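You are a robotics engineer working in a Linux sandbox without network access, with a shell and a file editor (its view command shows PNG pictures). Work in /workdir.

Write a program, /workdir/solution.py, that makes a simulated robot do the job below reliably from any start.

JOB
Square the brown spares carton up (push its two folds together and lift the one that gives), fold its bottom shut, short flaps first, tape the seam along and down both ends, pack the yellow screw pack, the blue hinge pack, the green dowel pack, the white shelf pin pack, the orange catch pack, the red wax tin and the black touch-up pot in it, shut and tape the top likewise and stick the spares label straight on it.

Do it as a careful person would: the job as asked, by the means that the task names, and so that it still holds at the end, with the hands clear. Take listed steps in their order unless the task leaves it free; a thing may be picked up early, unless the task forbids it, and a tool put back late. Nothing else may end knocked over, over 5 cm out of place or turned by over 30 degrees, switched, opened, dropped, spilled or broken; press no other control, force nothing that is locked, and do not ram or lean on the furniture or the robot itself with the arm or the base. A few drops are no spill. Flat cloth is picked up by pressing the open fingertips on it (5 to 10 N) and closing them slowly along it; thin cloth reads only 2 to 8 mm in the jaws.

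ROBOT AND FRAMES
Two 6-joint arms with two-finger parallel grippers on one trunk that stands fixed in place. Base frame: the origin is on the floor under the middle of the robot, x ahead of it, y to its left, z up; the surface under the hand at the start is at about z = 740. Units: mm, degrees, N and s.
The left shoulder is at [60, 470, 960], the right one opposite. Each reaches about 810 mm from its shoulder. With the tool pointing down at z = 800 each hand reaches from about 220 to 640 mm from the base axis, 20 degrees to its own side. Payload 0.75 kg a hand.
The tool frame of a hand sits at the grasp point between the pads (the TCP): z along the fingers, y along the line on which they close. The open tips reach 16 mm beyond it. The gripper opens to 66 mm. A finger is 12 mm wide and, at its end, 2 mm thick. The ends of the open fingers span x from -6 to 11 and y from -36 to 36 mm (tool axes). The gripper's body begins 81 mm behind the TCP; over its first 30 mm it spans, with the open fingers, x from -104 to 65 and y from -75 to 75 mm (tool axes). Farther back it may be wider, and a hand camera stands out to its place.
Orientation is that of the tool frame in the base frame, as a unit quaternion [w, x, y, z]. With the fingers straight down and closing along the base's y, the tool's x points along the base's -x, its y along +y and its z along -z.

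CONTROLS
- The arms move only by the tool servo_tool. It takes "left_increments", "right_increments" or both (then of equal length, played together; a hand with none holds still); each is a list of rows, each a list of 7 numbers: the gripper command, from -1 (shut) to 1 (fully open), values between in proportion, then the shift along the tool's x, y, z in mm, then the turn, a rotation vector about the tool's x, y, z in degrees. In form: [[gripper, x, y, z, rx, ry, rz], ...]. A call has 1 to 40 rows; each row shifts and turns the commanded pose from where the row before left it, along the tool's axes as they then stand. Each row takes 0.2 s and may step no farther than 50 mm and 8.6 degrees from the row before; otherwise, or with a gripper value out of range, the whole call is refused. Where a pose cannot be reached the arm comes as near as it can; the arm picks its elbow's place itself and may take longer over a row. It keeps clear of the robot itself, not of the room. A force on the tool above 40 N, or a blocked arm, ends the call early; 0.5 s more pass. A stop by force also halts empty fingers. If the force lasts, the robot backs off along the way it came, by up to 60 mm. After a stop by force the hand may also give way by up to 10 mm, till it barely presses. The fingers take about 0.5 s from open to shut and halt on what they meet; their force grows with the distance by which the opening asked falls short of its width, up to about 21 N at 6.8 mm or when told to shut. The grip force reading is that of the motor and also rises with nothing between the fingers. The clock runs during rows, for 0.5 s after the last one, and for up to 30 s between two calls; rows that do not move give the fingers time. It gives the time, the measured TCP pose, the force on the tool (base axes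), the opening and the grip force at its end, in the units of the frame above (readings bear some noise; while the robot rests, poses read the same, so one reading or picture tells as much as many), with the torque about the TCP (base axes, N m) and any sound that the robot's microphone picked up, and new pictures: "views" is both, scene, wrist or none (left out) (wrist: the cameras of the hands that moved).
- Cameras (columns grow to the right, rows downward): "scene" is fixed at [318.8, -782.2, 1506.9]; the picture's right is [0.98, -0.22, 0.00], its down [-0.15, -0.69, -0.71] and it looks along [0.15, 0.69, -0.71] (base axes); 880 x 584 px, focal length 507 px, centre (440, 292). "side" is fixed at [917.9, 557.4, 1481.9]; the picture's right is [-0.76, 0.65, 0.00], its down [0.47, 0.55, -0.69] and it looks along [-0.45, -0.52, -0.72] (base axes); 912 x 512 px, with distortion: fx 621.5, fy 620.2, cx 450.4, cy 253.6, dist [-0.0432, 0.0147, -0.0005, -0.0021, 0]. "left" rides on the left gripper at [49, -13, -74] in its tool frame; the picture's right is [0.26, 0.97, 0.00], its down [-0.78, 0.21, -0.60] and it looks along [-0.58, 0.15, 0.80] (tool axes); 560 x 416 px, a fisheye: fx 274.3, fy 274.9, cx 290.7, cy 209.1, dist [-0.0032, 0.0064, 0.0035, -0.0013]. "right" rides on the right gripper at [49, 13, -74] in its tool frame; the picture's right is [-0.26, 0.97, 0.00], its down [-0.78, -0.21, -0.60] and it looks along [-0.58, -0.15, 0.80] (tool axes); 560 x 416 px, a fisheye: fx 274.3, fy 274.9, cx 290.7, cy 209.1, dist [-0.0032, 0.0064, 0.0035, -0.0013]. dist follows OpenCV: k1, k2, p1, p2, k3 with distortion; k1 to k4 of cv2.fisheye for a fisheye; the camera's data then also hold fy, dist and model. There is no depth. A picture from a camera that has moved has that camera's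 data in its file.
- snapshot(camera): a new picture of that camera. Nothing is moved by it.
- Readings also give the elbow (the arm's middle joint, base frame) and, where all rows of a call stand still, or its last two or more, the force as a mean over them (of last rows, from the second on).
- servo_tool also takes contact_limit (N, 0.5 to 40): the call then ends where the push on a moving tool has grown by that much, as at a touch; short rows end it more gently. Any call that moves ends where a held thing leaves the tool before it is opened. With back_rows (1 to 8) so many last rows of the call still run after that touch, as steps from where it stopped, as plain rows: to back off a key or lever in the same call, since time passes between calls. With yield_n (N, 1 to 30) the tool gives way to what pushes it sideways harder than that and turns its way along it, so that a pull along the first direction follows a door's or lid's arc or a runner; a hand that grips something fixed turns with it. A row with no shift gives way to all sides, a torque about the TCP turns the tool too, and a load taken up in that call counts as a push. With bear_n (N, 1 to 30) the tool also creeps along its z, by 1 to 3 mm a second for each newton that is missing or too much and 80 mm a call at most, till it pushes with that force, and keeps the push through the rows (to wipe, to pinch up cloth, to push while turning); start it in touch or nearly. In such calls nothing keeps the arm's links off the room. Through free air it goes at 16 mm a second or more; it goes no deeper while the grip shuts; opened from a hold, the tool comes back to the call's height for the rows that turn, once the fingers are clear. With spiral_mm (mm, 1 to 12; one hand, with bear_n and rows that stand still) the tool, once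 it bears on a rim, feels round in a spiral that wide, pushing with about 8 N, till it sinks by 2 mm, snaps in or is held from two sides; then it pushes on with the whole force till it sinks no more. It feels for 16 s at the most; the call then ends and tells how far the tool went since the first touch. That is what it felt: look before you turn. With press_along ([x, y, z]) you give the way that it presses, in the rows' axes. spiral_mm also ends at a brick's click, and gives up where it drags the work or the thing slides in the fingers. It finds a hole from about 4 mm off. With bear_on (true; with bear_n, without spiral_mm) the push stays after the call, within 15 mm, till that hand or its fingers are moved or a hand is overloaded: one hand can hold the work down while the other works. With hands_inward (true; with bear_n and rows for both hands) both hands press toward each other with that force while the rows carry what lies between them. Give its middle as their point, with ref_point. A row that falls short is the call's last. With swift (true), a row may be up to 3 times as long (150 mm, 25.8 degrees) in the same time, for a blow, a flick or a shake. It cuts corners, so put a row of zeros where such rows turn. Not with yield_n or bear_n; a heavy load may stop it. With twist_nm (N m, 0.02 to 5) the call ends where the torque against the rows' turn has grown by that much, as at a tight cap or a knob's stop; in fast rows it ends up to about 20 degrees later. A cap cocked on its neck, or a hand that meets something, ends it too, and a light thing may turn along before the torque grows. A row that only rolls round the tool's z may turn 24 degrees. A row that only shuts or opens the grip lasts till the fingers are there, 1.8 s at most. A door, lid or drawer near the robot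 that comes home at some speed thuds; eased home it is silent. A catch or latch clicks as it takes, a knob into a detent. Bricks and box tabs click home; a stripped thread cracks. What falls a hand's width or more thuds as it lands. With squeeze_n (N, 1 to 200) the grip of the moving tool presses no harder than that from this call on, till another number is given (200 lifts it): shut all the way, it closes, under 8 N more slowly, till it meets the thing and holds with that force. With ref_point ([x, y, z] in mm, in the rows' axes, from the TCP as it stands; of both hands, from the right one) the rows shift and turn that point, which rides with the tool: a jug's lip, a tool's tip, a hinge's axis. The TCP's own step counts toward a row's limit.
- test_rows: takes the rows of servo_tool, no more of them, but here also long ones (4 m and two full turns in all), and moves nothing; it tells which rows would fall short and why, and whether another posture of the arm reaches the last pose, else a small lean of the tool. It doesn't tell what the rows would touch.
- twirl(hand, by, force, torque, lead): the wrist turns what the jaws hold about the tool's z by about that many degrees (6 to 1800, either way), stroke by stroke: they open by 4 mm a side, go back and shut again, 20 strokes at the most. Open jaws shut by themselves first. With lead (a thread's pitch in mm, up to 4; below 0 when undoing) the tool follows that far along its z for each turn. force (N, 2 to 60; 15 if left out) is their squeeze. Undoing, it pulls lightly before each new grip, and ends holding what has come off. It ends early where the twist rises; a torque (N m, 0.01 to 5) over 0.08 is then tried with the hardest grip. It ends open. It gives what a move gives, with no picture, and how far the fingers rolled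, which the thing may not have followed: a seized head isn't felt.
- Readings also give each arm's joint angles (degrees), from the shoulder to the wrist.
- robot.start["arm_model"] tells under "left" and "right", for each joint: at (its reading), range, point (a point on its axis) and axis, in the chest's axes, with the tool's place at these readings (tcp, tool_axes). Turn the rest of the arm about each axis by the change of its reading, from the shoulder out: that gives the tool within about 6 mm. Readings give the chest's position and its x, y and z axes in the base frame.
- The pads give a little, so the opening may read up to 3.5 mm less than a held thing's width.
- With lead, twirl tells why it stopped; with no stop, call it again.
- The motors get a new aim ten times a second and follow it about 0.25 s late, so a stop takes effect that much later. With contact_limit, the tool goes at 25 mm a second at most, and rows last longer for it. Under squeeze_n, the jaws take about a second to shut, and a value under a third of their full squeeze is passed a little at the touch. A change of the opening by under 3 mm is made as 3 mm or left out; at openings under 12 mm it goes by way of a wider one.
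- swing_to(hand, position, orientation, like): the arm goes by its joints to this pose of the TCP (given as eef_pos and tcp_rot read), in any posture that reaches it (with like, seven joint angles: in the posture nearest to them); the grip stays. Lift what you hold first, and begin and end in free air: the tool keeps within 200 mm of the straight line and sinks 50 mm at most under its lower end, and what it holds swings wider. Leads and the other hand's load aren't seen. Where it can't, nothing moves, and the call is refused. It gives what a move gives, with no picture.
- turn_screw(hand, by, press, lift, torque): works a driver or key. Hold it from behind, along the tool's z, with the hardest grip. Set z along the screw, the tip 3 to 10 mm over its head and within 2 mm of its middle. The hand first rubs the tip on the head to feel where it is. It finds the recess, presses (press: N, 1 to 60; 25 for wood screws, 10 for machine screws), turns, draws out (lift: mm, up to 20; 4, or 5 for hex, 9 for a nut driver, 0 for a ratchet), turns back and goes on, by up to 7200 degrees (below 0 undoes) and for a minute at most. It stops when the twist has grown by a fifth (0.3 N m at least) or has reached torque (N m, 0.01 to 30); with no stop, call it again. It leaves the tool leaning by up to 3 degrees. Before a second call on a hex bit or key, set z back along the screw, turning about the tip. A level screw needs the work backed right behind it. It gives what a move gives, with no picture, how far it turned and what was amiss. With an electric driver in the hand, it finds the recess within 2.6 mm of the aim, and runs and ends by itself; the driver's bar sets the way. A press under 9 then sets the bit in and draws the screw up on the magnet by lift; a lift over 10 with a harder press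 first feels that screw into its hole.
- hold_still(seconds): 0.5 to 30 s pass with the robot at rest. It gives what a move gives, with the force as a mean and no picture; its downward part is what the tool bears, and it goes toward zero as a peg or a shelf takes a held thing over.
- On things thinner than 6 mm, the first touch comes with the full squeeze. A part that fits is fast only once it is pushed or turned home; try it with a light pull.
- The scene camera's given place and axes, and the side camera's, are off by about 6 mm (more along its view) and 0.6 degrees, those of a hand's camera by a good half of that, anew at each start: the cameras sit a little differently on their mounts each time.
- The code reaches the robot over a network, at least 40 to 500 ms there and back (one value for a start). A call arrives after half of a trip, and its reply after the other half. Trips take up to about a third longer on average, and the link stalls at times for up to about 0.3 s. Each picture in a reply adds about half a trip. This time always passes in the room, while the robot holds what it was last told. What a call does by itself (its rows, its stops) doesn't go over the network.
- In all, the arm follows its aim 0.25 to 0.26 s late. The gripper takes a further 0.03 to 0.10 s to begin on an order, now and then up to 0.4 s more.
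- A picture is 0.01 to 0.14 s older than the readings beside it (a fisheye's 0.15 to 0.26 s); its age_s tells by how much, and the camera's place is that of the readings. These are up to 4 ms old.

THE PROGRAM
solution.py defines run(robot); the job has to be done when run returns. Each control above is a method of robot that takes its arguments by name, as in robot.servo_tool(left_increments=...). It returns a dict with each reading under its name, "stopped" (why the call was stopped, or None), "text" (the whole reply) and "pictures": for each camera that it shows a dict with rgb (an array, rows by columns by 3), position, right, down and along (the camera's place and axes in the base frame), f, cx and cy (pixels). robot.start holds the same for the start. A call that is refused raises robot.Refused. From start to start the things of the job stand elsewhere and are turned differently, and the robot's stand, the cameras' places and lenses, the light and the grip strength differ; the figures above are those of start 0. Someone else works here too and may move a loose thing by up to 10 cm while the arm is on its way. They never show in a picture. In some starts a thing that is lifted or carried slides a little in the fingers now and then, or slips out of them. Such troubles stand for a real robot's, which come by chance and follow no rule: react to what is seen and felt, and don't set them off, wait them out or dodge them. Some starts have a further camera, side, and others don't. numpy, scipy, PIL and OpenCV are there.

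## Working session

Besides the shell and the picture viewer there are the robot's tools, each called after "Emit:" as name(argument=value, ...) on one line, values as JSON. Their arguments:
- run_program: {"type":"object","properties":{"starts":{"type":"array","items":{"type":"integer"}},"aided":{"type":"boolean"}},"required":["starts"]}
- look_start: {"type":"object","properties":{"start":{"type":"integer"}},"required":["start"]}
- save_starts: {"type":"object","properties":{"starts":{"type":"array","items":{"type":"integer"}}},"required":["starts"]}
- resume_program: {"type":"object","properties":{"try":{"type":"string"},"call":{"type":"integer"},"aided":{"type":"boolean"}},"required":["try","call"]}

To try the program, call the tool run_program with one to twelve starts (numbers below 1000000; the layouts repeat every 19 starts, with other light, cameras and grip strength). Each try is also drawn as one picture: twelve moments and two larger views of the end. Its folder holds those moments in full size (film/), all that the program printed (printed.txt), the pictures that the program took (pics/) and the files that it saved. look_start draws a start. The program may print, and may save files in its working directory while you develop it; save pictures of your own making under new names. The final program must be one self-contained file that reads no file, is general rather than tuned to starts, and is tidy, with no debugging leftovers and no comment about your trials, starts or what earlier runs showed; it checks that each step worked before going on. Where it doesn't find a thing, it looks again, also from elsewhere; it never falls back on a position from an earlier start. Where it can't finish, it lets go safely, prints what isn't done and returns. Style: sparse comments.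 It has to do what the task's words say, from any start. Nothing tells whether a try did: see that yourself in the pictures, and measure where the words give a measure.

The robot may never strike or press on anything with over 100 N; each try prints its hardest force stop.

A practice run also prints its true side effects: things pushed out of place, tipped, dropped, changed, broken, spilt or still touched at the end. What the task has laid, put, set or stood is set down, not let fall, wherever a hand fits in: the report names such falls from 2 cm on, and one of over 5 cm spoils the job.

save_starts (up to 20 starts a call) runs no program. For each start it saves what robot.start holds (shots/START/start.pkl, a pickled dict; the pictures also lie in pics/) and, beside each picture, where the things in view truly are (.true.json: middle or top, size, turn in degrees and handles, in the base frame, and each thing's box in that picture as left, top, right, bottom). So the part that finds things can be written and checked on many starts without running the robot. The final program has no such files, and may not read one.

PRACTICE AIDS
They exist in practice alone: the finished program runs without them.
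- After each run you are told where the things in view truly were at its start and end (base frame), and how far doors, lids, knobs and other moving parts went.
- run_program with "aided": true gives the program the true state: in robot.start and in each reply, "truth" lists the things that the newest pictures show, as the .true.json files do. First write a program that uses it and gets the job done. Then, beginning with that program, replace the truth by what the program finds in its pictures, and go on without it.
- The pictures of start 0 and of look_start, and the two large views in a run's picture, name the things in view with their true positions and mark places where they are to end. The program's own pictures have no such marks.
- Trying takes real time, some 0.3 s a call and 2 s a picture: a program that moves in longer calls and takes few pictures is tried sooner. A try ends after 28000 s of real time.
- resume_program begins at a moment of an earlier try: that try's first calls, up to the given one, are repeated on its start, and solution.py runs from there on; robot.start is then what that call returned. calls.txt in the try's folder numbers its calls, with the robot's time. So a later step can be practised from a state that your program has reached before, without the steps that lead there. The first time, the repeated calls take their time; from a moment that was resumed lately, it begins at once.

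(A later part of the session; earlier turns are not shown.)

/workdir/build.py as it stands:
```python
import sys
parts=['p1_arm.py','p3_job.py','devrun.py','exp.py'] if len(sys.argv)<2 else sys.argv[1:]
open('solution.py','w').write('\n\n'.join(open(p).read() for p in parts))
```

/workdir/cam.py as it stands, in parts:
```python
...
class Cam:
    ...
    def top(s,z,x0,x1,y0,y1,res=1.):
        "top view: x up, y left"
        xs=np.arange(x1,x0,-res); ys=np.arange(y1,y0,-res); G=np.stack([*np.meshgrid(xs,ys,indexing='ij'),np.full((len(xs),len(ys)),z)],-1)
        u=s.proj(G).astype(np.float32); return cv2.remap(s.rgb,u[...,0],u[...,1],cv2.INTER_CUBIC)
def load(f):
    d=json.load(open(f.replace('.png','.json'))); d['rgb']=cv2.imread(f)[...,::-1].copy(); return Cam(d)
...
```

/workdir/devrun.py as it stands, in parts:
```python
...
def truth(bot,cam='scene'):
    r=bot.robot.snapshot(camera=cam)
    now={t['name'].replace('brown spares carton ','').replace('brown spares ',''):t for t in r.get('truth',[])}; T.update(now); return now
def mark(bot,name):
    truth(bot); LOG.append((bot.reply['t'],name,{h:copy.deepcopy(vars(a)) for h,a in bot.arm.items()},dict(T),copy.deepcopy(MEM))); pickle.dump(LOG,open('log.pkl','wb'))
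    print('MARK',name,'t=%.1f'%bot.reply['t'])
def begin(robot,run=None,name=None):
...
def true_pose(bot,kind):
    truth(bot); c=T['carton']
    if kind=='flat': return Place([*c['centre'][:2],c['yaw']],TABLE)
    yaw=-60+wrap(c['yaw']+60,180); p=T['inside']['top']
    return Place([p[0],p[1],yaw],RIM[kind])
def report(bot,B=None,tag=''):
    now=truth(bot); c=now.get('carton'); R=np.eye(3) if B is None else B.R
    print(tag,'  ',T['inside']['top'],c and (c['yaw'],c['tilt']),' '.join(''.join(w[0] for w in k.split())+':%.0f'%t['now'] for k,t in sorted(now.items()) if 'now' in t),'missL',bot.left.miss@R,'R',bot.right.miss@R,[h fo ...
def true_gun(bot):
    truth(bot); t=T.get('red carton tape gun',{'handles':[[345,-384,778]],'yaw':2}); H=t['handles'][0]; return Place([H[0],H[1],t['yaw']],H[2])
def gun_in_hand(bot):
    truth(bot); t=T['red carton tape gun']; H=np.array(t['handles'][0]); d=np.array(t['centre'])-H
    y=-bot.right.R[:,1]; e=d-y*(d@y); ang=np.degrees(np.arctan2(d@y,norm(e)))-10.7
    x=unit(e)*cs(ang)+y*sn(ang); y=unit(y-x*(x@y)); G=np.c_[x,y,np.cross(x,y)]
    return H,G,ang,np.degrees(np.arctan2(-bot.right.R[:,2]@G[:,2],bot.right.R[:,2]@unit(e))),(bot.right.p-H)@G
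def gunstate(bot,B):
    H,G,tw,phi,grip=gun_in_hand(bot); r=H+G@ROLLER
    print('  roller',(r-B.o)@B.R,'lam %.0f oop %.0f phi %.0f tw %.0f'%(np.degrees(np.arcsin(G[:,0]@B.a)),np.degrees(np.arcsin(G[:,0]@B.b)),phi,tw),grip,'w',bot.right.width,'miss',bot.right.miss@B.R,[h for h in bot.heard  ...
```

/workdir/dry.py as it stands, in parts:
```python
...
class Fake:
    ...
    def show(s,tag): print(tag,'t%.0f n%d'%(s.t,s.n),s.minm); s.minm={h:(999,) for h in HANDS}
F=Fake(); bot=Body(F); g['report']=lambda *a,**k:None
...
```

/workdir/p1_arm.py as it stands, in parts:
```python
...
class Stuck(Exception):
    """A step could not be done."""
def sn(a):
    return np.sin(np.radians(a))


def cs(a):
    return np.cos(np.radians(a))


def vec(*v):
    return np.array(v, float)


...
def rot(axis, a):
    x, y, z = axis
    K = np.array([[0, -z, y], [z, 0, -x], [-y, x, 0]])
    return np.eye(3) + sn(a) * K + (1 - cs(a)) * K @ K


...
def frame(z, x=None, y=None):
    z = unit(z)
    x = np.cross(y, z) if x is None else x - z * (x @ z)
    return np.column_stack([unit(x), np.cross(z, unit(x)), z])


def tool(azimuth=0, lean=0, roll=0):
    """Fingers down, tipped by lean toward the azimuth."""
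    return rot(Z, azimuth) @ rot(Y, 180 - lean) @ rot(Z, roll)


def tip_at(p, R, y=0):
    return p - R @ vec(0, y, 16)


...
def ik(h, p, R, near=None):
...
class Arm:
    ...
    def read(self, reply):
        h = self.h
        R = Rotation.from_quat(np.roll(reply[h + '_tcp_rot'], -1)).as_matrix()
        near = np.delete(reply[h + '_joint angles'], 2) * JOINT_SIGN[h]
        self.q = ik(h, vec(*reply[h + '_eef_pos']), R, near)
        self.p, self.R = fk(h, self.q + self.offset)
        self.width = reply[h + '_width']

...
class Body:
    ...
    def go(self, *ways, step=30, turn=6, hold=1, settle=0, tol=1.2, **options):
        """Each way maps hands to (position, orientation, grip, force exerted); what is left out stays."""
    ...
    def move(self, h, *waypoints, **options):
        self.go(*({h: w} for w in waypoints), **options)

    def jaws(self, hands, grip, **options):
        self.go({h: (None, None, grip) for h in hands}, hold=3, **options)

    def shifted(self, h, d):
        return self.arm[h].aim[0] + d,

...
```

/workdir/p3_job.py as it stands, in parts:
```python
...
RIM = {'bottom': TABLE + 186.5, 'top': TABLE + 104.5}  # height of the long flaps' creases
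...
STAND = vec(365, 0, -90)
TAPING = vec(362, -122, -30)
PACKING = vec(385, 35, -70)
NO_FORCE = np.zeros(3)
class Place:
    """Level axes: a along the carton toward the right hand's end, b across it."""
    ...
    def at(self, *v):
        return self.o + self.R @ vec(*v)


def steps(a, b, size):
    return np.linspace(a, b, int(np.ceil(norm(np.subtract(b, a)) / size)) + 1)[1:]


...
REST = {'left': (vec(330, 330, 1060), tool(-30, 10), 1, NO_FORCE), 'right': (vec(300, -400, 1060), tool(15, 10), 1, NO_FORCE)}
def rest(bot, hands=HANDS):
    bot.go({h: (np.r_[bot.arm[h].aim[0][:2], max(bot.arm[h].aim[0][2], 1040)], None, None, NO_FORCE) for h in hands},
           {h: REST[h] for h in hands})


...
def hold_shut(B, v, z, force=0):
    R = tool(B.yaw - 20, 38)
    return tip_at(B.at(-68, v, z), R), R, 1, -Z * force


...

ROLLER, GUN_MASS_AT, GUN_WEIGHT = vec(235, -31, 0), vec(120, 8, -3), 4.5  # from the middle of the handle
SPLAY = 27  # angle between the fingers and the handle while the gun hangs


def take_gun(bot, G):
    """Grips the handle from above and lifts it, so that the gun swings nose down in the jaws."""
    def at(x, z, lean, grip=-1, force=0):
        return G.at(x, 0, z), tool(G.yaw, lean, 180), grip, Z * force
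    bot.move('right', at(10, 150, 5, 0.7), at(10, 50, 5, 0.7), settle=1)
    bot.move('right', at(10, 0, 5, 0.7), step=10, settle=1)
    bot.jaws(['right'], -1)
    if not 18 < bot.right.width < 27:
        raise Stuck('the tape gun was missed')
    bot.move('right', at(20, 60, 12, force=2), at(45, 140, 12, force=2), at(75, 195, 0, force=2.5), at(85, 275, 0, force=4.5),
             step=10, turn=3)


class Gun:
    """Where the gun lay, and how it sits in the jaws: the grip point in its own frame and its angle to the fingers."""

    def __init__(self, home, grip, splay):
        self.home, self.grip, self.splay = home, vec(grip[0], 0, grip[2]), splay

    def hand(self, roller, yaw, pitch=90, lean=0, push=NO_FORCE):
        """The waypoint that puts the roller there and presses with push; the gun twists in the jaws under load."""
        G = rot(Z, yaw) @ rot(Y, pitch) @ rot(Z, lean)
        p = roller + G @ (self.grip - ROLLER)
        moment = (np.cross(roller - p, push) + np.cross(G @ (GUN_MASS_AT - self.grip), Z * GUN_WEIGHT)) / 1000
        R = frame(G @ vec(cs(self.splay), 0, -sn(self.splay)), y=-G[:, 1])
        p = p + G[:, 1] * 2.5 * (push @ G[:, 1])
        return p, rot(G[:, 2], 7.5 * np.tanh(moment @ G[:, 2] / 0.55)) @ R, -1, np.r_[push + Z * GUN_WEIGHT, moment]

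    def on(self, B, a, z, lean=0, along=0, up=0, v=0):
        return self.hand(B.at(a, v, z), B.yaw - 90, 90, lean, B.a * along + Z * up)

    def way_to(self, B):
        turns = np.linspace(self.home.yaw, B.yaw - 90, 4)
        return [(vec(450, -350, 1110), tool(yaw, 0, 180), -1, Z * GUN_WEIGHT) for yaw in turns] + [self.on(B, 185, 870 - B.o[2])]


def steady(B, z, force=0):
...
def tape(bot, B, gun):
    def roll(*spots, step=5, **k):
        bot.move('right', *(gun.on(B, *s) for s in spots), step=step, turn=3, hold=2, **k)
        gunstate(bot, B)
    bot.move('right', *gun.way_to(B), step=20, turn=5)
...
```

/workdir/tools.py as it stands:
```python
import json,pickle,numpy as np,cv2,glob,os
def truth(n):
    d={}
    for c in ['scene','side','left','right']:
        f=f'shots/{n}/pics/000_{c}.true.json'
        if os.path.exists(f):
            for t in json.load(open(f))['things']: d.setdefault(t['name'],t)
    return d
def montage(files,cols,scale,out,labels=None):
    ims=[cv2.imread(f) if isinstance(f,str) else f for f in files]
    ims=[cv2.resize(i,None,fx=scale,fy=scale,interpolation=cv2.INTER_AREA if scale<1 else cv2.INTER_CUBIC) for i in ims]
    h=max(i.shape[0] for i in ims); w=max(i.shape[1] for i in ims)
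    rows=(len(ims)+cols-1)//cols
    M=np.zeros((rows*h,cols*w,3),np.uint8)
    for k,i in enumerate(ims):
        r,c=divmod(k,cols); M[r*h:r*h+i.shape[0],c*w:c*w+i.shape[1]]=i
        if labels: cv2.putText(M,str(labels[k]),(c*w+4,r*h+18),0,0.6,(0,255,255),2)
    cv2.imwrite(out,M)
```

```bash
cd /workdir; python - <<'E'
s=open('p3_job.py').read()
a=s.index("ROLLER, GUN_MASS_AT")
s=s[:a]+'''ROLLER, GUN_MASS_AT, GUN_WEIGHT = vec(235, -31, 0), vec(120, 8, -3), 4.5  # from the middle of the handle
SPLAY = 33  # angle between the fingers and the handle while the gun hangs


class Gun:
    """Where the gun lay, and how it sits in the jaws: the grip point in its own frame and its angle to the fingers."""

    def __init__(self, home):
        self.home, self.grip, self.splay = home, vec(-13, 0, -9), SPLAY

    def hand(self, roller, yaw, lean=0, push=NO_FORCE):
        """The waypoint that puts the roller there and presses with push; the gun twists in the jaws under load."""
        G = rot(Z, yaw) @ rot(Y, 90) @ rot(Z, lean)
        p = roller + G @ (self.grip - ROLLER)
        moment = (np.cross(roller - p, push) + np.cross(G @ (GUN_MASS_AT - self.grip), Z * GUN_WEIGHT)) / 1000
        R = rot(G[:, 2], 7.5 * np.tanh(moment @ G[:, 2] / 0.55)) @ frame(G @ vec(cs(self.splay), 0, -sn(self.splay)), y=-G[:, 1])
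        return p + G[:, 1] * 2.5 * (push @ G[:, 1]), R, -1, np.r_[push + Z * GUN_WEIGHT, moment]

    def on(self, B, a, z, lean=0, along=0, up=0, v=0):
        return self.hand(B.at(a, v, z), B.yaw - 90, lean, B.a * along + Z * up)

    def resting(self, pitch, lean, x):
        """The waypoint at which the nose rests on the board while the handle is raised to that pitch."""
        rise = 258 * sn(pitch) - 12 * sn(pitch) ** 2 + 29 * (cs(pitch) - 1)
        return self.home.at(x, 0, rise), tool(self.home.yaw, lean, 180), -1, Z * (2 + pitch / 45)

    def way_to(self, B):
        turns = np.linspace(self.home.yaw, B.yaw - 90, 7)
        spots = np.linspace(vec(380, -395, 1115), vec(440, -370, 1115), 7)
        return [(p, tool(yaw, -self.splay, 180), -1, Z * GUN_WEIGHT) for p, yaw in zip(spots, turns)] + [self.on(B, 185, 865 - B.o[2])]


def take_gun(bot, gun):
    """Grips the handle from above and lifts it, so that the gun pivots nose down in the jaws."""
    G, R = gun.home, tool(gun.home.yaw, 5, 180)
    bot.move('right', (G.at(0, 0, 150), R, 0.7), (G.at(0, 0, 50),), settle=1)
    bot.move('right', (G.o,), step=10, settle=1)
    bot.jaws(['right'], -1)
    if not 18 < bot.right.width < 27:
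        raise Stuck('the tape gun was missed')
    back = (375 - G.o[0]) / G.a[0]
    way = [gun.resting(p, min(5, 90 - SPLAY - p), back * p / 85) for p in steps(0, 85, 9)]
    bot.move('right', *way, (way[-1][0] + 70 * Z, tool(G.yaw, -SPLAY, 180), -1, Z * GUN_WEIGHT), step=10, turn=3)


def put_gun(bot, B, gun):
    way = [gun.resting(p, 5 + p / 8, 250 * (1 - cs(p))) for p in np.linspace(62, 0, 9)]
    bot.move('right', *gun.way_to(B)[::-1], (way[0][0] + 70 * Z, way[0][1]), step=20, turn=5)
    bot.move('right', *way, (gun.home.at(0, 0, -3), None, None, NO_FORCE), step=10, turn=3, hold=2)
    bot.jaws(['right'], 0.7)
    bot.move('right', (gun.home.at(0, 0, 60),), (gun.home.at(0, 0, 200),), step=15)


def steady(B, z, force=0):
    R = tool(B.yaw - 40, 42)
    return tip_at(B.at(15, 62, z), R), R, -1, -Z * force


def tape(bot, B, gun):
    def roll(*spots, step=5, **k):
        bot.move('right', *(gun.on(B, *s) for s in spots), step=step, turn=3, hold=2, **k)
        gunstate(bot, B)
    bot.move('right', *gun.way_to(B), step=20, turn=5)
    roll((165, -66, 3), step=10, settle=1)
    _, _, _, gun.splay, grip = gun_in_hand(bot); gun.grip = grip * vec(1, 0, 1)
    roll((150, -66, 3), step=10, settle=1)
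    mark(bot, 'wall')
    a, free = 136, bot.right.width
    roll((a, -66, 3), (a, -66, 3, -3))
    while bot.right.width < free + 1.3 and a > 116:
        a -= 4
        roll((a, -66, 3, -3))
    roll((a, -52, 4, -3, 1))
    roll((a, -38, 5, -3, 2))
    roll((a, -10, 6, -3, 2))
    roll((a, 4, 6, -3, 2))
    roll((a - 2, 14, 5, -3, 0))
    roll((120, 14, 4, -3, -3))
    roll((100, 14, 2, -2.5, -7))
    roll((70, 14, -4, -2.5, -8))
    roll((20, 14, -4, -2.5, -8))
    mark(bot, 'half')
    bot.move('left', hold_shut(B, 0, 4), hold_shut(B, 0, 50), (B.at(-100, 200, 110),))
    roll((-40, 14, -4, -2.5, -8))
    roll((-80, 14, -4, -2.5, -8))
    bot.move('left', (B.at(-20, 200, 110), steady(B, 0)[1], -1), steady(B, 50))
    bot.move('left', steady(B, 3), steady(B, 3, 12), step=8)
    mark(bot, 'end')
    roll((-85, 14, 10, 0, -4))
    roll((-85, 14, 30, 0, -3))
    roll((-85, 14, 54, 0, -3))
    roll((-105, 14, 54, -1.5, -5))
    roll((-120, 13, 54, -1, -4))
    roll((-130, 8, 54, 2, -4))
    roll((-134, -5, 54, 4, -3))
    roll((-134, -25, 54, 4, -2.5))
    roll((-134, -45, 54, 4, -2.5))
    roll((-134, -62, 54, 4, -2.5))
    mark(bot, 'down')
    roll((-134, -62, 45, 3, 0))
    roll((-134, -62, 35, 2, 0))
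    roll((-165, -55, 30))
    report(bot, B)
    bot.move('left', steady(B, 3), steady(B, 70), (B.at(-20, 200, 110),), REST['left'])
    bot.move('right', gun.on(B, -170, 45, 5), gun.on(B, -20, 45, 0, v=-60), gun.on(B, 170, 45, 0, v=-130), step=20, turn=5)
'''
s=s.replace("TAPING = vec(362, -122, -30)","TAPING = vec(358, -125, -29)")
open('p3_job.py','w').write(s)
E
cat > exp.py <<'E'
def run(robot):
    bot=begin(robot,'041','long')
    B=true_pose(bot,'bottom'); gun=Gun(true_gun(bot))
    take_gun(bot,gun); print(gun_in_hand(bot)[2:]); mark(bot,'gun')
    tape(bot,B,gun); truth(bot,'side'); mark(bot,'taped')
    put_gun(bot,B,gun); rest(bot); print(true_gun(bot).o); truth(bot,'side'); mark(bot,'put')
E
cat > d1.py <<'E'
F.w=22; g['mark']=g['gunstate']=g['report']; g['gun_in_hand']=lambda b:(0,0,0,31,vec(-13,0,-9))
bot.go(REST)
for kind,home in (('bottom',[345,-384,2]),('top',[480,-350,10]),('top',[330,-420,-12])):
  B=Place([368,-124,-32],RIM[kind]); gun=Gun(Place(home,778))
  bot.move('left',hold_shut(B,0,4))
  take_gun(bot,gun); F.show('gun'); tape(bot,B,gun); F.show('tape'); put_gun(bot,B,gun); rest(bot); F.show('put')
E
python build.py; python dry.py d1.py
```

```text
gun t27 n8 {'left': (27, array([-70.,  28.,  77.,  18.,  37., -29.]), array([305., -87., 960.])), 'right': (3, array([  12.,   14.,   74.,    7.,  123., -168.]), array([ 376., -383., 1067.]))}Traceback (most recent call last):
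  File "/workdir/dry.py", line 24, in <module>
    exec(open(sys.argv[1]).read())
    ~~~~^^^^^^^^^^^^^^^^^^^^^^^^^^
  File "<string>", line 6, in <module>
  File "solution.py", line 498, in tape
    bot.move('right', *gun.way_to(B), step=20, turn=5)
    ~~~~~~~~^^^^^^^^^^^^^^^^^^^^^^^^^^^^^^^^^^^^^^^^^^
  File "solution.py", line 254, in move
    self.go(*({h: w} for w in waypoints), **options)
    ~~~~~~~^^^^^^^^^^^^^^^^^^^^^^^^^^^^^^^^^^^^^^^^^
  File "solution.py", line 233, in go
    plans = {h: self.arm[h].plan(*way.get(h, ())) for h in rows}
                ~~~~~~~~~~~~~~~~^^^^^^^^^^^^^^^^^
  File "solution.py", line 185, in plan
    raise Stuck(f'the {self.h} hand cannot reach {np.round(p)}')
Stuck: the right hand cannot reach [ 380. -395. 1115.]
```

```bash
cd /workdir; python - <<'E'
from tools import *
from cam import *
Z=np.array([0,0,1.])
ims=[]
for s in range(19):
    T=truth(s); L=T.get('spares label')
    if L is None: print(s,'no label'); continue
    yaw=L['yaw']+90; H=np.r_[L['centre'][:2],0]+rot(Z,yaw)@[345-436,-384+502,0]; H[2]=778
    q1=np.degrees(np.arctan2(H[1]+470,H[0]-60))
    c=load(f'shots/{s}/pics/000_scene.png'); 
    res=1.6; x1,y1=H[0]+290,H[1]+150
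    im=c.top(793,H[0]-100,x1,H[1]-150,y1,res)[...,::-1].copy()
    P=H+np.array([[-65,0,0],[65,0,0],[126,29,0],[235,-31,0]])@rot(Z,yaw+2).T
    for p in P: cv2.circle(im,(int((y1-p[1])/res),int((x1-p[0])/res)),2,(255,255,0),-1)
    ims.append(im); print(s,H.round(),yaw+2,round(q1),'q6',round(-180+q1-yaw-2),np.round(c.p))
montage(ims,8,1,'v/a.png')
E
```

```text
0 [ 345. -384.  778.] 2.0 17 q6 -165 [ 319. -782. 1507.]
1 [ 412. -357.  778.] -5.0 18 q6 -157 [1091. -149. 1641.]
2 [ 360. -357.  778.] 3.0 21 q6 -162 [ 194.  730. 1357.]
3 [ 344. -390.  778.] 8.0 16 q6 -172 [ 391. -748. 1654.]
4 [ 341. -372.  778.] 10.0 19 q6 -171 [1001.  318. 1495.]
5 [ 365. -397.  778.] 6.0 14 q6 -172 [ -11. 1367. 1758.]
6 [ 380. -371.  778.] -1.0 17 q6 -162 [ 458. -806. 1497.]
7 [ 466. -365.  778.] 4.0 14 q6 -170 [ 312. -666. 1602.]
8 [ 362. -379.  778.] 11.0 17 q6 -174 [   5.  810. 1729.]
9 [ 326. -427.  778.] 2.0 9 q6 -173 [ 364. -847. 1576.]
10 [ 419. -362.  778.] 2.0 17 q6 -165 [ 411.  746. 1410.]
11 [ 417. -356.  778.] 2.0 18 q6 -164 [ 475.  699. 1582.]
12 [ 422. -405.  778.] 11.0 10 q6 -181 [ -77.  355. 1568.]
13 [ 399. -382.  778.] 7.0 14 q6 -173 [  51.  582. 1593.]
14 [ 313. -370.  778.] 10.0 22 q6 -168 [ -563. -1026.  1932.]
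15 [ 398. -371.  778.] 11.0 16 q6 -175 [ 140. -722. 1492.]
16 [ 366. -365.  778.] -8.0 19 q6 -153 [ 937. -412. 1601.]
17 [ 359. -372.  778.] -5.0 18 q6 -157 [  75.  339. 1665.]
18 [ 397. -385.  778.] 6.0 14 q6 -172 [ 188. -718. 1531.]
```

View /workdir/v/a.png

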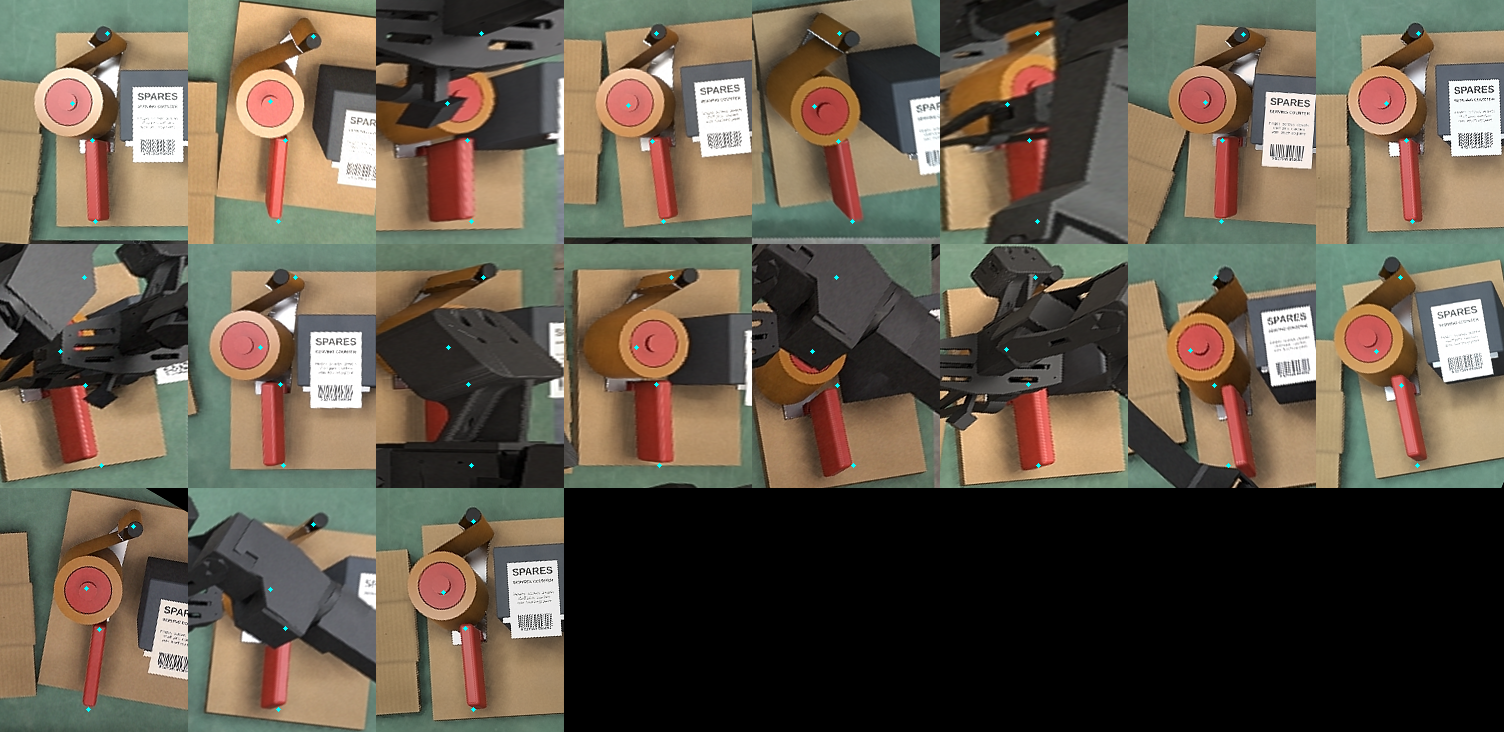

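```bash
cd /workdir
python - <<'E'
s=open('p3_job.py').read()
a=s.index("    def resting(self"); b=s.index("def steady")
s=s[:a]+'''    def resting(self, pitch, lean, x, cant):
        """The waypoint at which the nose rests on the board while the handle is raised to that pitch."""
        rise, swing = 258 * sn(pitch) - 12 * sn(pitch) ** 2 + 29 * (cs(pitch) - 1), min(1, pitch / 25)
        R = rot(self.home.a, cant * (1 - swing)) @ tool(self.home.yaw - cant * swing * 1.2, lean, 180)
        return self.home.at(x, 3 * cant * swing, rise), R, -1, Z * min(GUN_WEIGHT, pitch / 6, 2 + pitch / 45)

    def cant(self, arm):
        """The least sideways tilt that keeps the wrist's roll off its stop."""
        return next((c for c in range(12) if -171 < ik('right', *self.resting(0, 12, 0, c)[:2])[5] - arm.offset[5] < 0), 12)

    def way_to(self, B):
        turns = np.linspace(self.home.yaw - 12, B.yaw - 90, 6)
        spots = np.linspace(vec(370, -380, 1100), vec(430, -370, 1100), 6)
        return [(p, tool(yaw, 14 - self.splay, 180), -1, Z * GUN_WEIGHT) for p, yaw in zip(spots, turns)] + [self.on(B, 185, 865 - B.o[2])]


def take_gun(bot, gun):
    """Grips the handle from above and lifts it, so that the gun pivots nose down in the jaws."""
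    G, cant = gun.home, gun.cant(bot.right)
    R = gun.resting(0, 12, 0, cant)[1]
    bot.move('right', (G.at(0, 20, 150), rot(Z, -12) @ R, 0.7), (G.at(0, 0, 50), rot(Z, -4) @ R), settle=1)
    bot.move('right', (G.o, R), step=10, settle=1)
    bot.jaws(['right'], -1)
    if not 18 < bot.right.width < 28:
        raise Stuck('the tape gun was missed')
    back = (370 - G.o[0]) / G.a[0]
    way = [gun.resting(p, min(12, 90 - SPLAY - p), back * p / 76, cant) for p in steps(0, 76, 8)]
    bot.move('right', *way, (way[-1][0] + 70 * Z, None, -1, Z * GUN_WEIGHT), step=10, turn=3)


def put_gun(bot, B, gun):
    way = [gun.resting(p, 12, 250 * (1 - cs(p)), gun.cant(bot.right)) for p in np.linspace(56, 0, 8)]
    bot.move('right', *gun.way_to(B)[::-1], (way[0][0] + 80 * Z, way[0][1]), step=20, turn=5)
    bot.move('right', *way, bot.shifted('right', 0)[:0] + (gun.home.at(0, 0, -3),), step=10, turn=3, hold=2)
    bot.jaws(['right'], 0.7)
    bot.move('right', (gun.home.at(0, 0, 50), rot(Z, -4) @ way[-1][1]), (gun.home.at(0, 20, 200), rot(Z, -20) @ way[-1][1]), step=15)


'''.replace("bot.shifted('right', 0)[:0] + ","")+s[b:]
open('p3_job.py','w').write(s)
E
cat > d1.py <<'E'
F.w=22; g['mark']=g['gunstate']=g['report']; g['gun_in_hand']=lambda b:(0,0,0,31,vec(-13,0,-9))
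bot.go(REST)
for kind,home in (('bottom',[345,-384,2]),('top',[466,-365,4]),('top',[326,-427,2]),('top',[422,-405,14]),('top',[366,-365,-8]),('top',[313,-370,10])):
  B=Place([368,-124,-32],RIM[kind]); gun=Gun(Place(home,778)); print(gun.cant(bot.right))
  bot.move('left',hold_shut(B,0,4))
  take_gun(bot,gun); F.show('gun'); tape(bot,B,gun); F.show('tape'); put_gun(bot,B,gun); rest(bot); F.show('put')
E
python build.py; python dry.py d1.py | sed "s/{'left'.*'right'//"
```

```text
0
gun t27 n8 : (6, array([  13.,    6.,   95.,    4.,   96., -169.]), array([ 374., -383., 1002.]))}
tape t120 n48 : (11, array([  13.,    3.,   81.,    5.,  111., -164.]), array([ 370., -384., 1080.]))}
put t151 n54 : (5, array([  19.,   13.,  141.,  -14.,   15., -150.]), array([ 345., -383.,  779.]))}
0
gun t176 n62 : (6, array([  15.,    7.,   94.,    4.,   96., -169.]), array([ 378., -371., 1002.]))}
tape t271 n102 : (11, array([  14.,    4.,   81.,    5.,  111., -164.]), array([ 370., -372., 1081.]))}
put t302 n108 : (4, array([  13.,   25.,   55.,   -2.,   85., -171.]), array([ 578., -357., 1072.]))}
0Traceback (most recent call last):
  File "/workdir/dry.py", line 24, in <module>
    exec(open(sys.argv[1]).read())
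    ~~~~^^^^^^^^^^^^^^^^^^^^^^^^^^
  File "<string>", line 6, in <module>
  File "solution.py", line 484, in take_gun
    bot.move('right', *way, (way[-1][0] + 70 * Z, None, -1, Z * GUN_WEIGHT), step=10, turn=3)
    ~~~~~~~~^^^^^^^^^^^^^^^^^^^^^^^^^^^^^^^^^^^^^^^^^^^^^^^^^^^^^^^^^^^^^^^^^^^^^^^^^^^^^^^^^
  File "solution.py", line 254, in move
    self.go(*({h: w} for w in waypoints), **options)
    ~~~~~~~^^^^^^^^^^^^^^^^^^^^^^^^^^^^^^^^^^^^^^^^^
  File "solution.py", line 233, in go
    plans = {h: self.arm[h].plan(*way.get(h, ())) for h in rows}
                ~~~~~~~~~~~~~~~~^^^^^^^^^^^^^^^^^
  File "solution.py", line 185, in plan
    raise Stuck(f'the {self.h} hand cannot reach {np.round(p)}')
Stuck: the right hand cannot reach [ 370. -425.  995.]
```

```bash
cd /workdir; python - <<'E'
s=open('p3_job.py').read()
a=s.index("    def resting(self"); b=s.index("    def way_to")
s=s[:a]+'''    def resting(self, pitch, lean, x):
        """The waypoint with the nose on the board and the handle raised, canted or swung to keep the wrist off its stop."""
        rise, raised = 258 * sn(pitch) - 12 * sn(pitch) ** 2 + 29 * (cs(pitch) - 1), min(1, pitch / 25)
        for k in np.arange(0, 20, 0.5):
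            p = self.home.at(x, 240 * cs(pitch) * sn(k * raised), rise)
            R = rot(self.home.a, k * (1 - raised)) @ tool(self.home.yaw - k * raised, lean, 180)
            if -170 < ik('right', p, R)[5] - self.roll_offset < 0:
                break
        return p, R, -1, Z * min(pitch / 6, 2 + pitch / 45)

'''+s[b:]
s=s.replace('''    def __init__(self, home):
        self.home, self.grip, self.splay = home, vec(-13, 0, -9), SPLAY''','''    def __init__(self, home, arm):
        self.home, self.roll_offset, self.grip, self.splay = home, arm.offset[5], vec(-13, 0, -9), SPLAY''')
s=s.replace('''    G, cant = gun.home, gun.cant(bot.right)
    R = gun.resting(0, 12, 0, cant)[1]''','''    G, R = gun.home, gun.resting(0, 12, 0)[1]''')
s=s.replace("back * p / 76, cant)","back * p / 76)").replace("250 * (1 - cs(p)), gun.cant(bot.right))","250 * (1 - cs(p)))")
s=s.replace("(way[-1][0] + 70 * Z, None, -1, Z * GUN_WEIGHT), step=10","(way[-1][0] + 70 * Z, rot(Z, -5) @ way[-1][1], -1, Z * GUN_WEIGHT), step=10")
s=s.replace("(way[0][0] + 80 * Z, way[0][1]), step=20","(way[0][0] + 80 * Z, rot(Z, -5) @ way[0][1]), step=20")
s=s.replace("np.linspace(self.home.yaw - 12,","np.linspace(self.home.yaw - 20,")
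open('p3_job.py','w').write(s)
E
sed -i 's/gun=Gun(Place(home,778)); print(gun.cant(bot.right))/gun=Gun(Place(home,778),bot.right); print(turn_between(gun.resting(0,12,0)[1],tool(home[2],12,180)).round(),gun.resting(25,12,0)[0]-gun.home.o)/' d1.py; sed -i 's/Gun(true_gun(bot))/Gun(true_gun(bot),bot.right)/' exp.py
python build.py; python dry.py d1.py | sed "s/{'left'.*'right'//"
```

```text
[0. 0. 0.] [  0.    0.  104.2]
gun t27 n8 : (6, array([  13.,    6.,   95.,    4.,   96., -169.]), array([ 374., -383., 1002.]))}
tape t120 n48 : (13, array([  10.,    2.,   78.,   10.,  113., -148.]), array([ 369., -381., 1107.]))}
put t151 n54 : (5, array([  19.,   13.,  141.,  -14.,   15., -150.]), array([ 345., -383.,  779.]))}
[0. 0. 0.] [  0.    0.  104.2]
gun t176 n62 : (6, array([  15.,    7.,   94.,    4.,   96., -169.]), array([ 378., -371., 1002.]))}
tape t271 n102 : (12, array([  11.,    3.,   78.,    9.,  114., -150.]), array([ 369., -379., 1107.]))}
put t303 n108 : (5, array([  13.,   22.,   75.,   -2.,   68., -170.]), array([ 572., -357.,  989.]))}
[0. 0. 0.] [  0.    0.  104.2]
gun t327 n115 : (2, array([  10.,    9.,  147.,   -8.,   12., -164.]), array([ 326., -428.,  788.]))}
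tape t421 n155 : (13, array([  11.,    3.,   78.,   10.,  113., -148.]), array([ 371., -391., 1098.]))}
put t452 n161 : (2, array([  11.,   10.,  147.,   -9.,   12., -163.]), array([ 326., -426.,  775.]))}
[-19.  -0.  -4.] [ -6.9  27.5 104.2]
gun t502 n171 : (2, array([  15.,    7.,  126.,    9.,   34., -173.]), array([ 405., -359.,  854.]))}
tape t596 n211 : (11, array([  13.,    4.,   77.,    7.,  115., -159.]), array([ 370., -386., 1098.]))}Traceback (most recent call last):
  File "/workdir/dry.py", line 24, in <module>
    exec(open(sys.argv[1]).read())
    ~~~~^^^^^^^^^^^^^^^^^^^^^^^^^^
  File "<string>", line 6, in <module>
  File "solution.py", line 491, in put_gun
    bot.move('right', (gun.home.at(0, 0, 50), rot(Z, -4) @ way[-1][1]), (gun.home.at(0, 20, 200), rot(Z, -20) @ way[-1][1]), step=15)
    ~~~~~~~~^^^^^^^^^^^^^^^^^^^^^^^^^^^^^^^^^^^^^^^^^^^^^^^^^^^^^^^^^^^^^^^^^^^^^^^^^^^^^^^^^^^^^^^^^^^^^^^^^^^^^^^^^^^^^^^^^^^^^^^^^
  File "solution.py", line 254, in move
    self.go(*({h: w} for w in waypoints), **options)
    ~~~~~~~^^^^^^^^^^^^^^^^^^^^^^^^^^^^^^^^^^^^^^^^^
  File "solution.py", line 233, in go
    plans = {h: self.arm[h].plan(*way.get(h, ())) for h in rows}
                ~~~~~~~~~~~~~~~~^^^^^^^^^^^^^^^^^
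  File "solution.py", line 185, in plan
    raise Stuck(f'the {self.h} hand cannot reach {np.round(p)}')
Stuck: the right hand cannot reach [ 417. -386.  978.]
```

```bash
cd /workdir; python - <<'E'
import pickle
s=pickle.load(open('shots/0/start.pkl','rb')); print(s.keys())
for j in s['arm_model']['right']['joints'] if 'joints' in s['arm_model']['right'] else s['arm_model']['right'].items(): print(j)
E
```

```text
dict_keys(['stopped', 'text', 't', 'left_eef_pos', 'left_tcp_rot', 'left_contact_force', 'left_ft_torque', 'left_width', 'left_grip_force', 'left_joint angles', 'left_elbow', 'right_eef_pos', 'right_tcp_rot', 'right_contact_force', 'right_ft_torque', 'right_width', 'right_grip_force', 'right_joint angles', 'right_elbow', 'chest position', 'chest axes', 'pictures', 'arm_model'])
('at', [54.49, 28.12, 0.0, 62.45, 0.0, 90.79, 54.07])
('range', [[-175.0, 175.0], [-104.0, 70.0], [0.0, 0.0], [2.0, 178.0], [-175.0, 175.0], [-105.0, 126.0], [-175.0, 175.0]])
('point', [[60.0, -470.0, -48.1], [60.0, -470.0, 0.0], [60.0, -470.0, 0.0], [172.6, -312.1, 236.5], [288.8, -149.4, 234.5], [346.9, -68.0, 233.5], [345.4, -70.0, 128.8]])
('axis', [[0.0, 0.0, 1.0], [-0.814, 0.5808, 0.0], [0.0, 0.0, 0.0], [-0.814, 0.5808, 0.0], [0.5808, 0.814, -0.0099], [-0.814, 0.5808, -0.0001], [-0.0137, -0.0193, -0.9997]])
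('slides', [False, False, False, False, False, False, False])
('tcp', [344.2, -71.8, 33.9])
('tool_axes', [[-0.9999, -0.0064, 0.013], [-0.0067, 0.9998, -0.0192], [-0.0129, -0.0193, -0.9997]])
```

```bash
cd /workdir; python - <<'E'
s=open('p3_job.py').read()
s=s.replace('''self.grip, self.splay = home, arm.offset[5], vec(-13, 0, -9), SPLAY''','''self.grip, self.splay = home, arm.offset[5], vec(-13, 0, -9), SPLAY
        self.lean = np.clip(ik('right', home.o, tool(home.yaw, 0, 180))[4] - 22, 0, 25)''')
s=s.replace("gun.resting(0, 12, 0)[1]","gun.resting(0, gun.lean, 0)[1]").replace("min(12, 90 - SPLAY - p)","min(gun.lean, 90 - SPLAY - p)").replace("gun.resting(p, 12, 250","gun.resting(p, gun.lean + (12 - gun.lean) * p / 56, 250")
s=s.replace("(G.at(0, 20, 150), rot(Z, -12) @ R, 0.7), (G.at(0, 0, 50), rot(Z, -4) @ R)","(G.at(0, 20, 150), tool(G.yaw - 25, 10, 180), 0.7), (G.at(0, 0, 45), rot(Z, -5) @ R)")
s=s.replace("(gun.home.at(0, 0, 50), rot(Z, -4) @ way[-1][1]), (gun.home.at(0, 20, 200), rot(Z, -20) @ way[-1][1])","(gun.home.at(0, 0, 45), rot(Z, -5) @ way[-1][1]), (gun.home.at(0, 20, 150), tool(gun.home.yaw - 25, 10, 180))")
open('p3_job.py','w').write(s)
E
sed -i 's/gun.resting(0,12,0)\[1\],tool(home\[2\],12,180)).round(),gun.resting(25,12,0)/gun.resting(0,gun.lean,0)[1],tool(home[2],gun.lean,180)).round(),gun.lean,gun.resting(25,gun.lean,0)/' d1.py
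python build.py; python dry.py d1.py | sed "s/{'left'.*'right'//"
```

```text
[0. 0. 0.] 9.904612468611933 [  0.    0.  104.2]
gun t26 n8 : (6, array([  13.,    6.,   95.,    4.,   96., -169.]), array([ 374., -383., 1002.]))}
tape t120 n48 : (13, array([  10.,    2.,   78.,   10.,  113., -148.]), array([ 369., -381., 1107.]))}
put t150 n54 : (8, array([  19.,   13.,  139.,   -9.,   18., -154.]), array([ 345., -383.,  776.]))}
[0. 0. 0.] 23.688220330793996 [  0.    0.  104.2]
gun t175 n62 : (2, array([  17.,   24.,  123.,  -27.,   12., -142.]), array([ 466., -365.,  778.]))}
tape t270 n102 : (12, array([  11.,    3.,   78.,    9.,  114., -150.]), array([ 369., -379., 1107.]))}
put t301 n108 : (1, array([  17.,   24.,  123.,  -28.,   11., -140.]), array([ 467., -363.,  781.]))}
[0. 0. 0.] 7.10808084373668 [ -0.1   3.8 104.2]
gun t374 n119 : (5, array([   7.,    5.,   97.,    4.,   96., -170.]), array([ 373., -420., 1002.]))}
tape t468 n159 : (13, array([  11.,    3.,   78.,   10.,  113., -148.]), array([ 371., -391., 1098.]))}
put t548 n171 : (5, array([  10.,   -3.,  139.,   -2.,   35., -170.]), array([ 342., -423.,  857.]))}
[-19.  -0.  -6.] 17.455003584100126 [ -6.   23.9 104.2]
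gun t609 n183 : (4, array([  16.,    5.,  130.,    7.,   26., -171.]), array([ 406., -359.,  855.]))}
tape t703 n223 : (11, array([  13.,    4.,   77.,    7.,  115., -159.]), array([ 370., -386., 1098.]))}
put t769 n233 : (5, array([  16.,    9.,  124.,    5.,   30., -170.]), array([ 428., -359.,  860.]))}
[0. 0. 0.] 12.580160370091455 [  0.    0.  104.2]
gun t793 n240 : (10, array([  23.,   15.,  135.,  -19.,   20., -131.]), array([ 366., -366.,  778.]))}
tape t886 n280 : (15, array([   9.,    1.,   80.,   12.,  111., -140.]), array([ 369., -377., 1107.]))}
put t915 n286 : (9, array([  23.,   16.,  135.,  -20.,   19., -131.]), array([ 366., -364.,  779.]))}
[0. 0. 0.] 7.359280906103539 [  0.    0.  104.2]
gun t938 n292 : (5, array([  18.,    4.,   98.,    3.,   90., -170.]), array([ 369., -358.,  998.]))}
tape t1032 n332 : (11, array([  12.,    3.,   77.,    8.,  115., -156.]), array([ 369., -373., 1104.]))}
put t1063 n338 : (5, array([  19.,   -1.,  109.,   -2.,   60., -170.]), array([ 425., -351.,  988.]))}
```

```bash
cd /workdir; cat > d0.py <<'E'
for home in ([422,-405,14],[326,-427,5],[398,-371,14]):
  H=Place(home,778)
  for lean in (0,10,17,25):
    print(home,lean,[(k,*ik('right',H.o,rot(H.a,k)@tool(H.yaw,lean,180))[4:].round()) for k in (-8,-4,0,4,8)])
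E
python dry.py d0.py | sed 's/np.float64//g'
```

```text
[422, -405, 14] 0 [(-8, (40.0), (-170.0)), (-4, (39.0), (-177.0)), (0, (39.0), (176.0)), (4, (40.0), (169.0)), (8, (41.0), (163.0))]
[422, -405, 14] 10 [(-8, (26.0), (-164.0)), (-4, (25.0), (-175.0)), (0, (25.0), (174.0)), (4, (26.0), (164.0)), (8, (28.0), (154.0))]
[422, -405, 14] 17 [(-8, (16.0), (-153.0)), (-4, (14.0), (-171.0)), (0, (15.0), (171.0)), (4, (16.0), (154.0)), (8, (19.0), (141.0))]
[422, -405, 14] 25 [(-8, (7.0), (-101.0)), (-4, (3.0), (-121.0)), (0, (3.0), (125.0)), (4, (7.0), (104.0)), (8, (12.0), (99.0))]
[326, -427, 5] 0 [(-8, (31.0), (-157.0)), (-4, (30.0), (-166.0)), (0, (29.0), (-176.0)), (4, (29.0), (174.0)), (8, (30.0), (164.0))]
[326, -427, 5] 10 [(-8, (19.0), (-141.0)), (-4, (17.0), (-155.0)), (0, (15.0), (-172.0)), (4, (15.0), (168.0)), (8, (17.0), (151.0))]
[326, -427, 5] 17 [(-8, (13.0), (-109.0)), (-4, (8.0), (-121.0)), (0, (5.0), (-156.0)), (4, (5.0), (143.0)), (8, (9.0), (116.0))]
[326, -427, 5] 25 [(-8, (15.0), (-51.0)), (-4, (11.0), (-35.0)), (0, (9.0), (-10.0)), (4, (10.0), (19.0)), (8, (13.0), (40.0))]
[398, -371, 14] 0 [(-8, (39.0), (-163.0)), (-4, (38.0), (-170.0)), (0, (38.0), (-178.0)), (4, (38.0), (175.0)), (8, (38.0), (168.0))]
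[398, -371, 14] 10 [(-8, (26.0), (-155.0)), (-4, (24.0), (-165.0)), (0, (23.0), (-176.0)), (4, (24.0), (172.0)), (8, (25.0), (161.0))]
[398, -371, 14] 17 [(-8, (17.0), (-139.0)), (-4, (14.0), (-154.0)), (0, (13.0), (-174.0)), (4, (13.0), (165.0)), (8, (15.0), (147.0))]
[398, -371, 14] 25 [(-8, (11.0), (-90.0)), (-4, (6.0), (-89.0)), (0, (1.0), (-84.0)), (4, (3.0), (87.0)), (8, (8.0), (88.0))]
```

```bash
cd /workdir; python - <<'E'
s=open('p3_job.py').read()
s=s.replace('''
        self.lean = np.clip(ik('right', home.o, tool(home.yaw, 0, 180))[4] - 22, 0, 25)''','')
s=s.replace("gun.resting(0, gun.lean, 0)[1]","gun.resting(0, 6, 0)[1]").replace("min(gun.lean, 90 - SPLAY - p)","min(6, 90 - SPLAY - p)").replace("gun.lean + (12 - gun.lean) * p / 56","6 + p / 8")
s=s.replace("R = rot(self.home.a, k * (1 - raised)) @","R = rot(self.home.a, k * (raised - 1)) @").replace("min(1, pitch / 25)","min(1, pitch / 40)")
open('p3_job.py','w').write(s)
E
sed -i 's/gun.lean,gun/gun/; s/gun.lean/6/g' d1.py
python build.py; python dry.py d1.py | sed "s/{'left'.*'right'//"
```

```text
[0. 0. 0.] [  0.    0.  104.2]
gun t26 n8 : (6, array([  13.,    6.,   95.,    4.,   96., -169.]), array([ 374., -383., 1002.]))}
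tape t120 n48 : (13, array([  10.,    2.,   78.,   10.,  113., -148.]), array([ 369., -381., 1107.]))}
put t150 n54 : (8, array([  14.,    2.,  104.,   -3.,   59., -167.]), array([ 459., -381.,  988.]))}
[0. 0. 0.] [  0.    0.  104.2]
gun t175 n62 : (6, array([  15.,    7.,   94.,    4.,   96., -169.]), array([ 378., -371., 1002.]))}
tape t270 n102 : (12, array([  11.,    3.,   78.,    9.,  114., -150.]), array([ 369., -379., 1107.]))}
put t301 n108 : (5, array([  14.,   20.,   80.,   -2.,   65., -170.]), array([ 558., -357.,  979.]))}
[ 0. -0.  0.] [ -0.1   2.4 104.2]
gun t324 n114 : (5, array([   7.,    5.,   97.,    4.,   96., -170.]), array([ 373., -420., 1002.]))}
tape t418 n154 : (13, array([  11.,    3.,   78.,   10.,  113., -148.]), array([ 371., -391., 1098.]))}
put t448 n160 : (5, array([  10.,   -3.,  139.,   -2.,   36., -170.]), array([ 342., -425.,  857.]))}
[7. 0. 1.] [ -5.2  20.7 104.2]
gun t471 n166 : (5, array([  13.,   -2.,  107.,    1.,   78., -170.]), array([ 383., -392.,  984.]))}
tape t566 n206 : (11, array([  13.,    4.,   77.,    7.,  115., -159.]), array([ 370., -386., 1098.]))}
put t597 n212 : (5, array([  16.,   10.,  115.,   -7.,   45., -170.]), array([ 442., -379.,  884.]))}
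[0. 0. 0.] [  0.    0.  104.2]
gun t619 n218 : (16, array([  14.,    6.,   95.,    7.,   95., -159.]), array([ 375., -365., 1002.]))}
tape t713 n258 : (15, array([   9.,    1.,   80.,   12.,  111., -140.]), array([ 369., -377., 1107.]))}
put t741 n264 : (16, array([  10.,    1.,   80.,   11.,  110., -140.]), array([ 374., -378., 1110.]))}
[0. 0. 0.] [  0.    0.  104.2]
gun t764 n270 : (5, array([  18.,    4.,   98.,    3.,   90., -170.]), array([ 369., -358.,  998.]))}
tape t859 n310 : (11, array([  12.,    3.,   77.,    8.,  115., -156.]), array([ 369., -373., 1104.]))}
put t889 n316 : (5, array([  19.,   -2.,  109.,   -2.,   58., -170.]), array([ 425., -351.,  987.]))}
```

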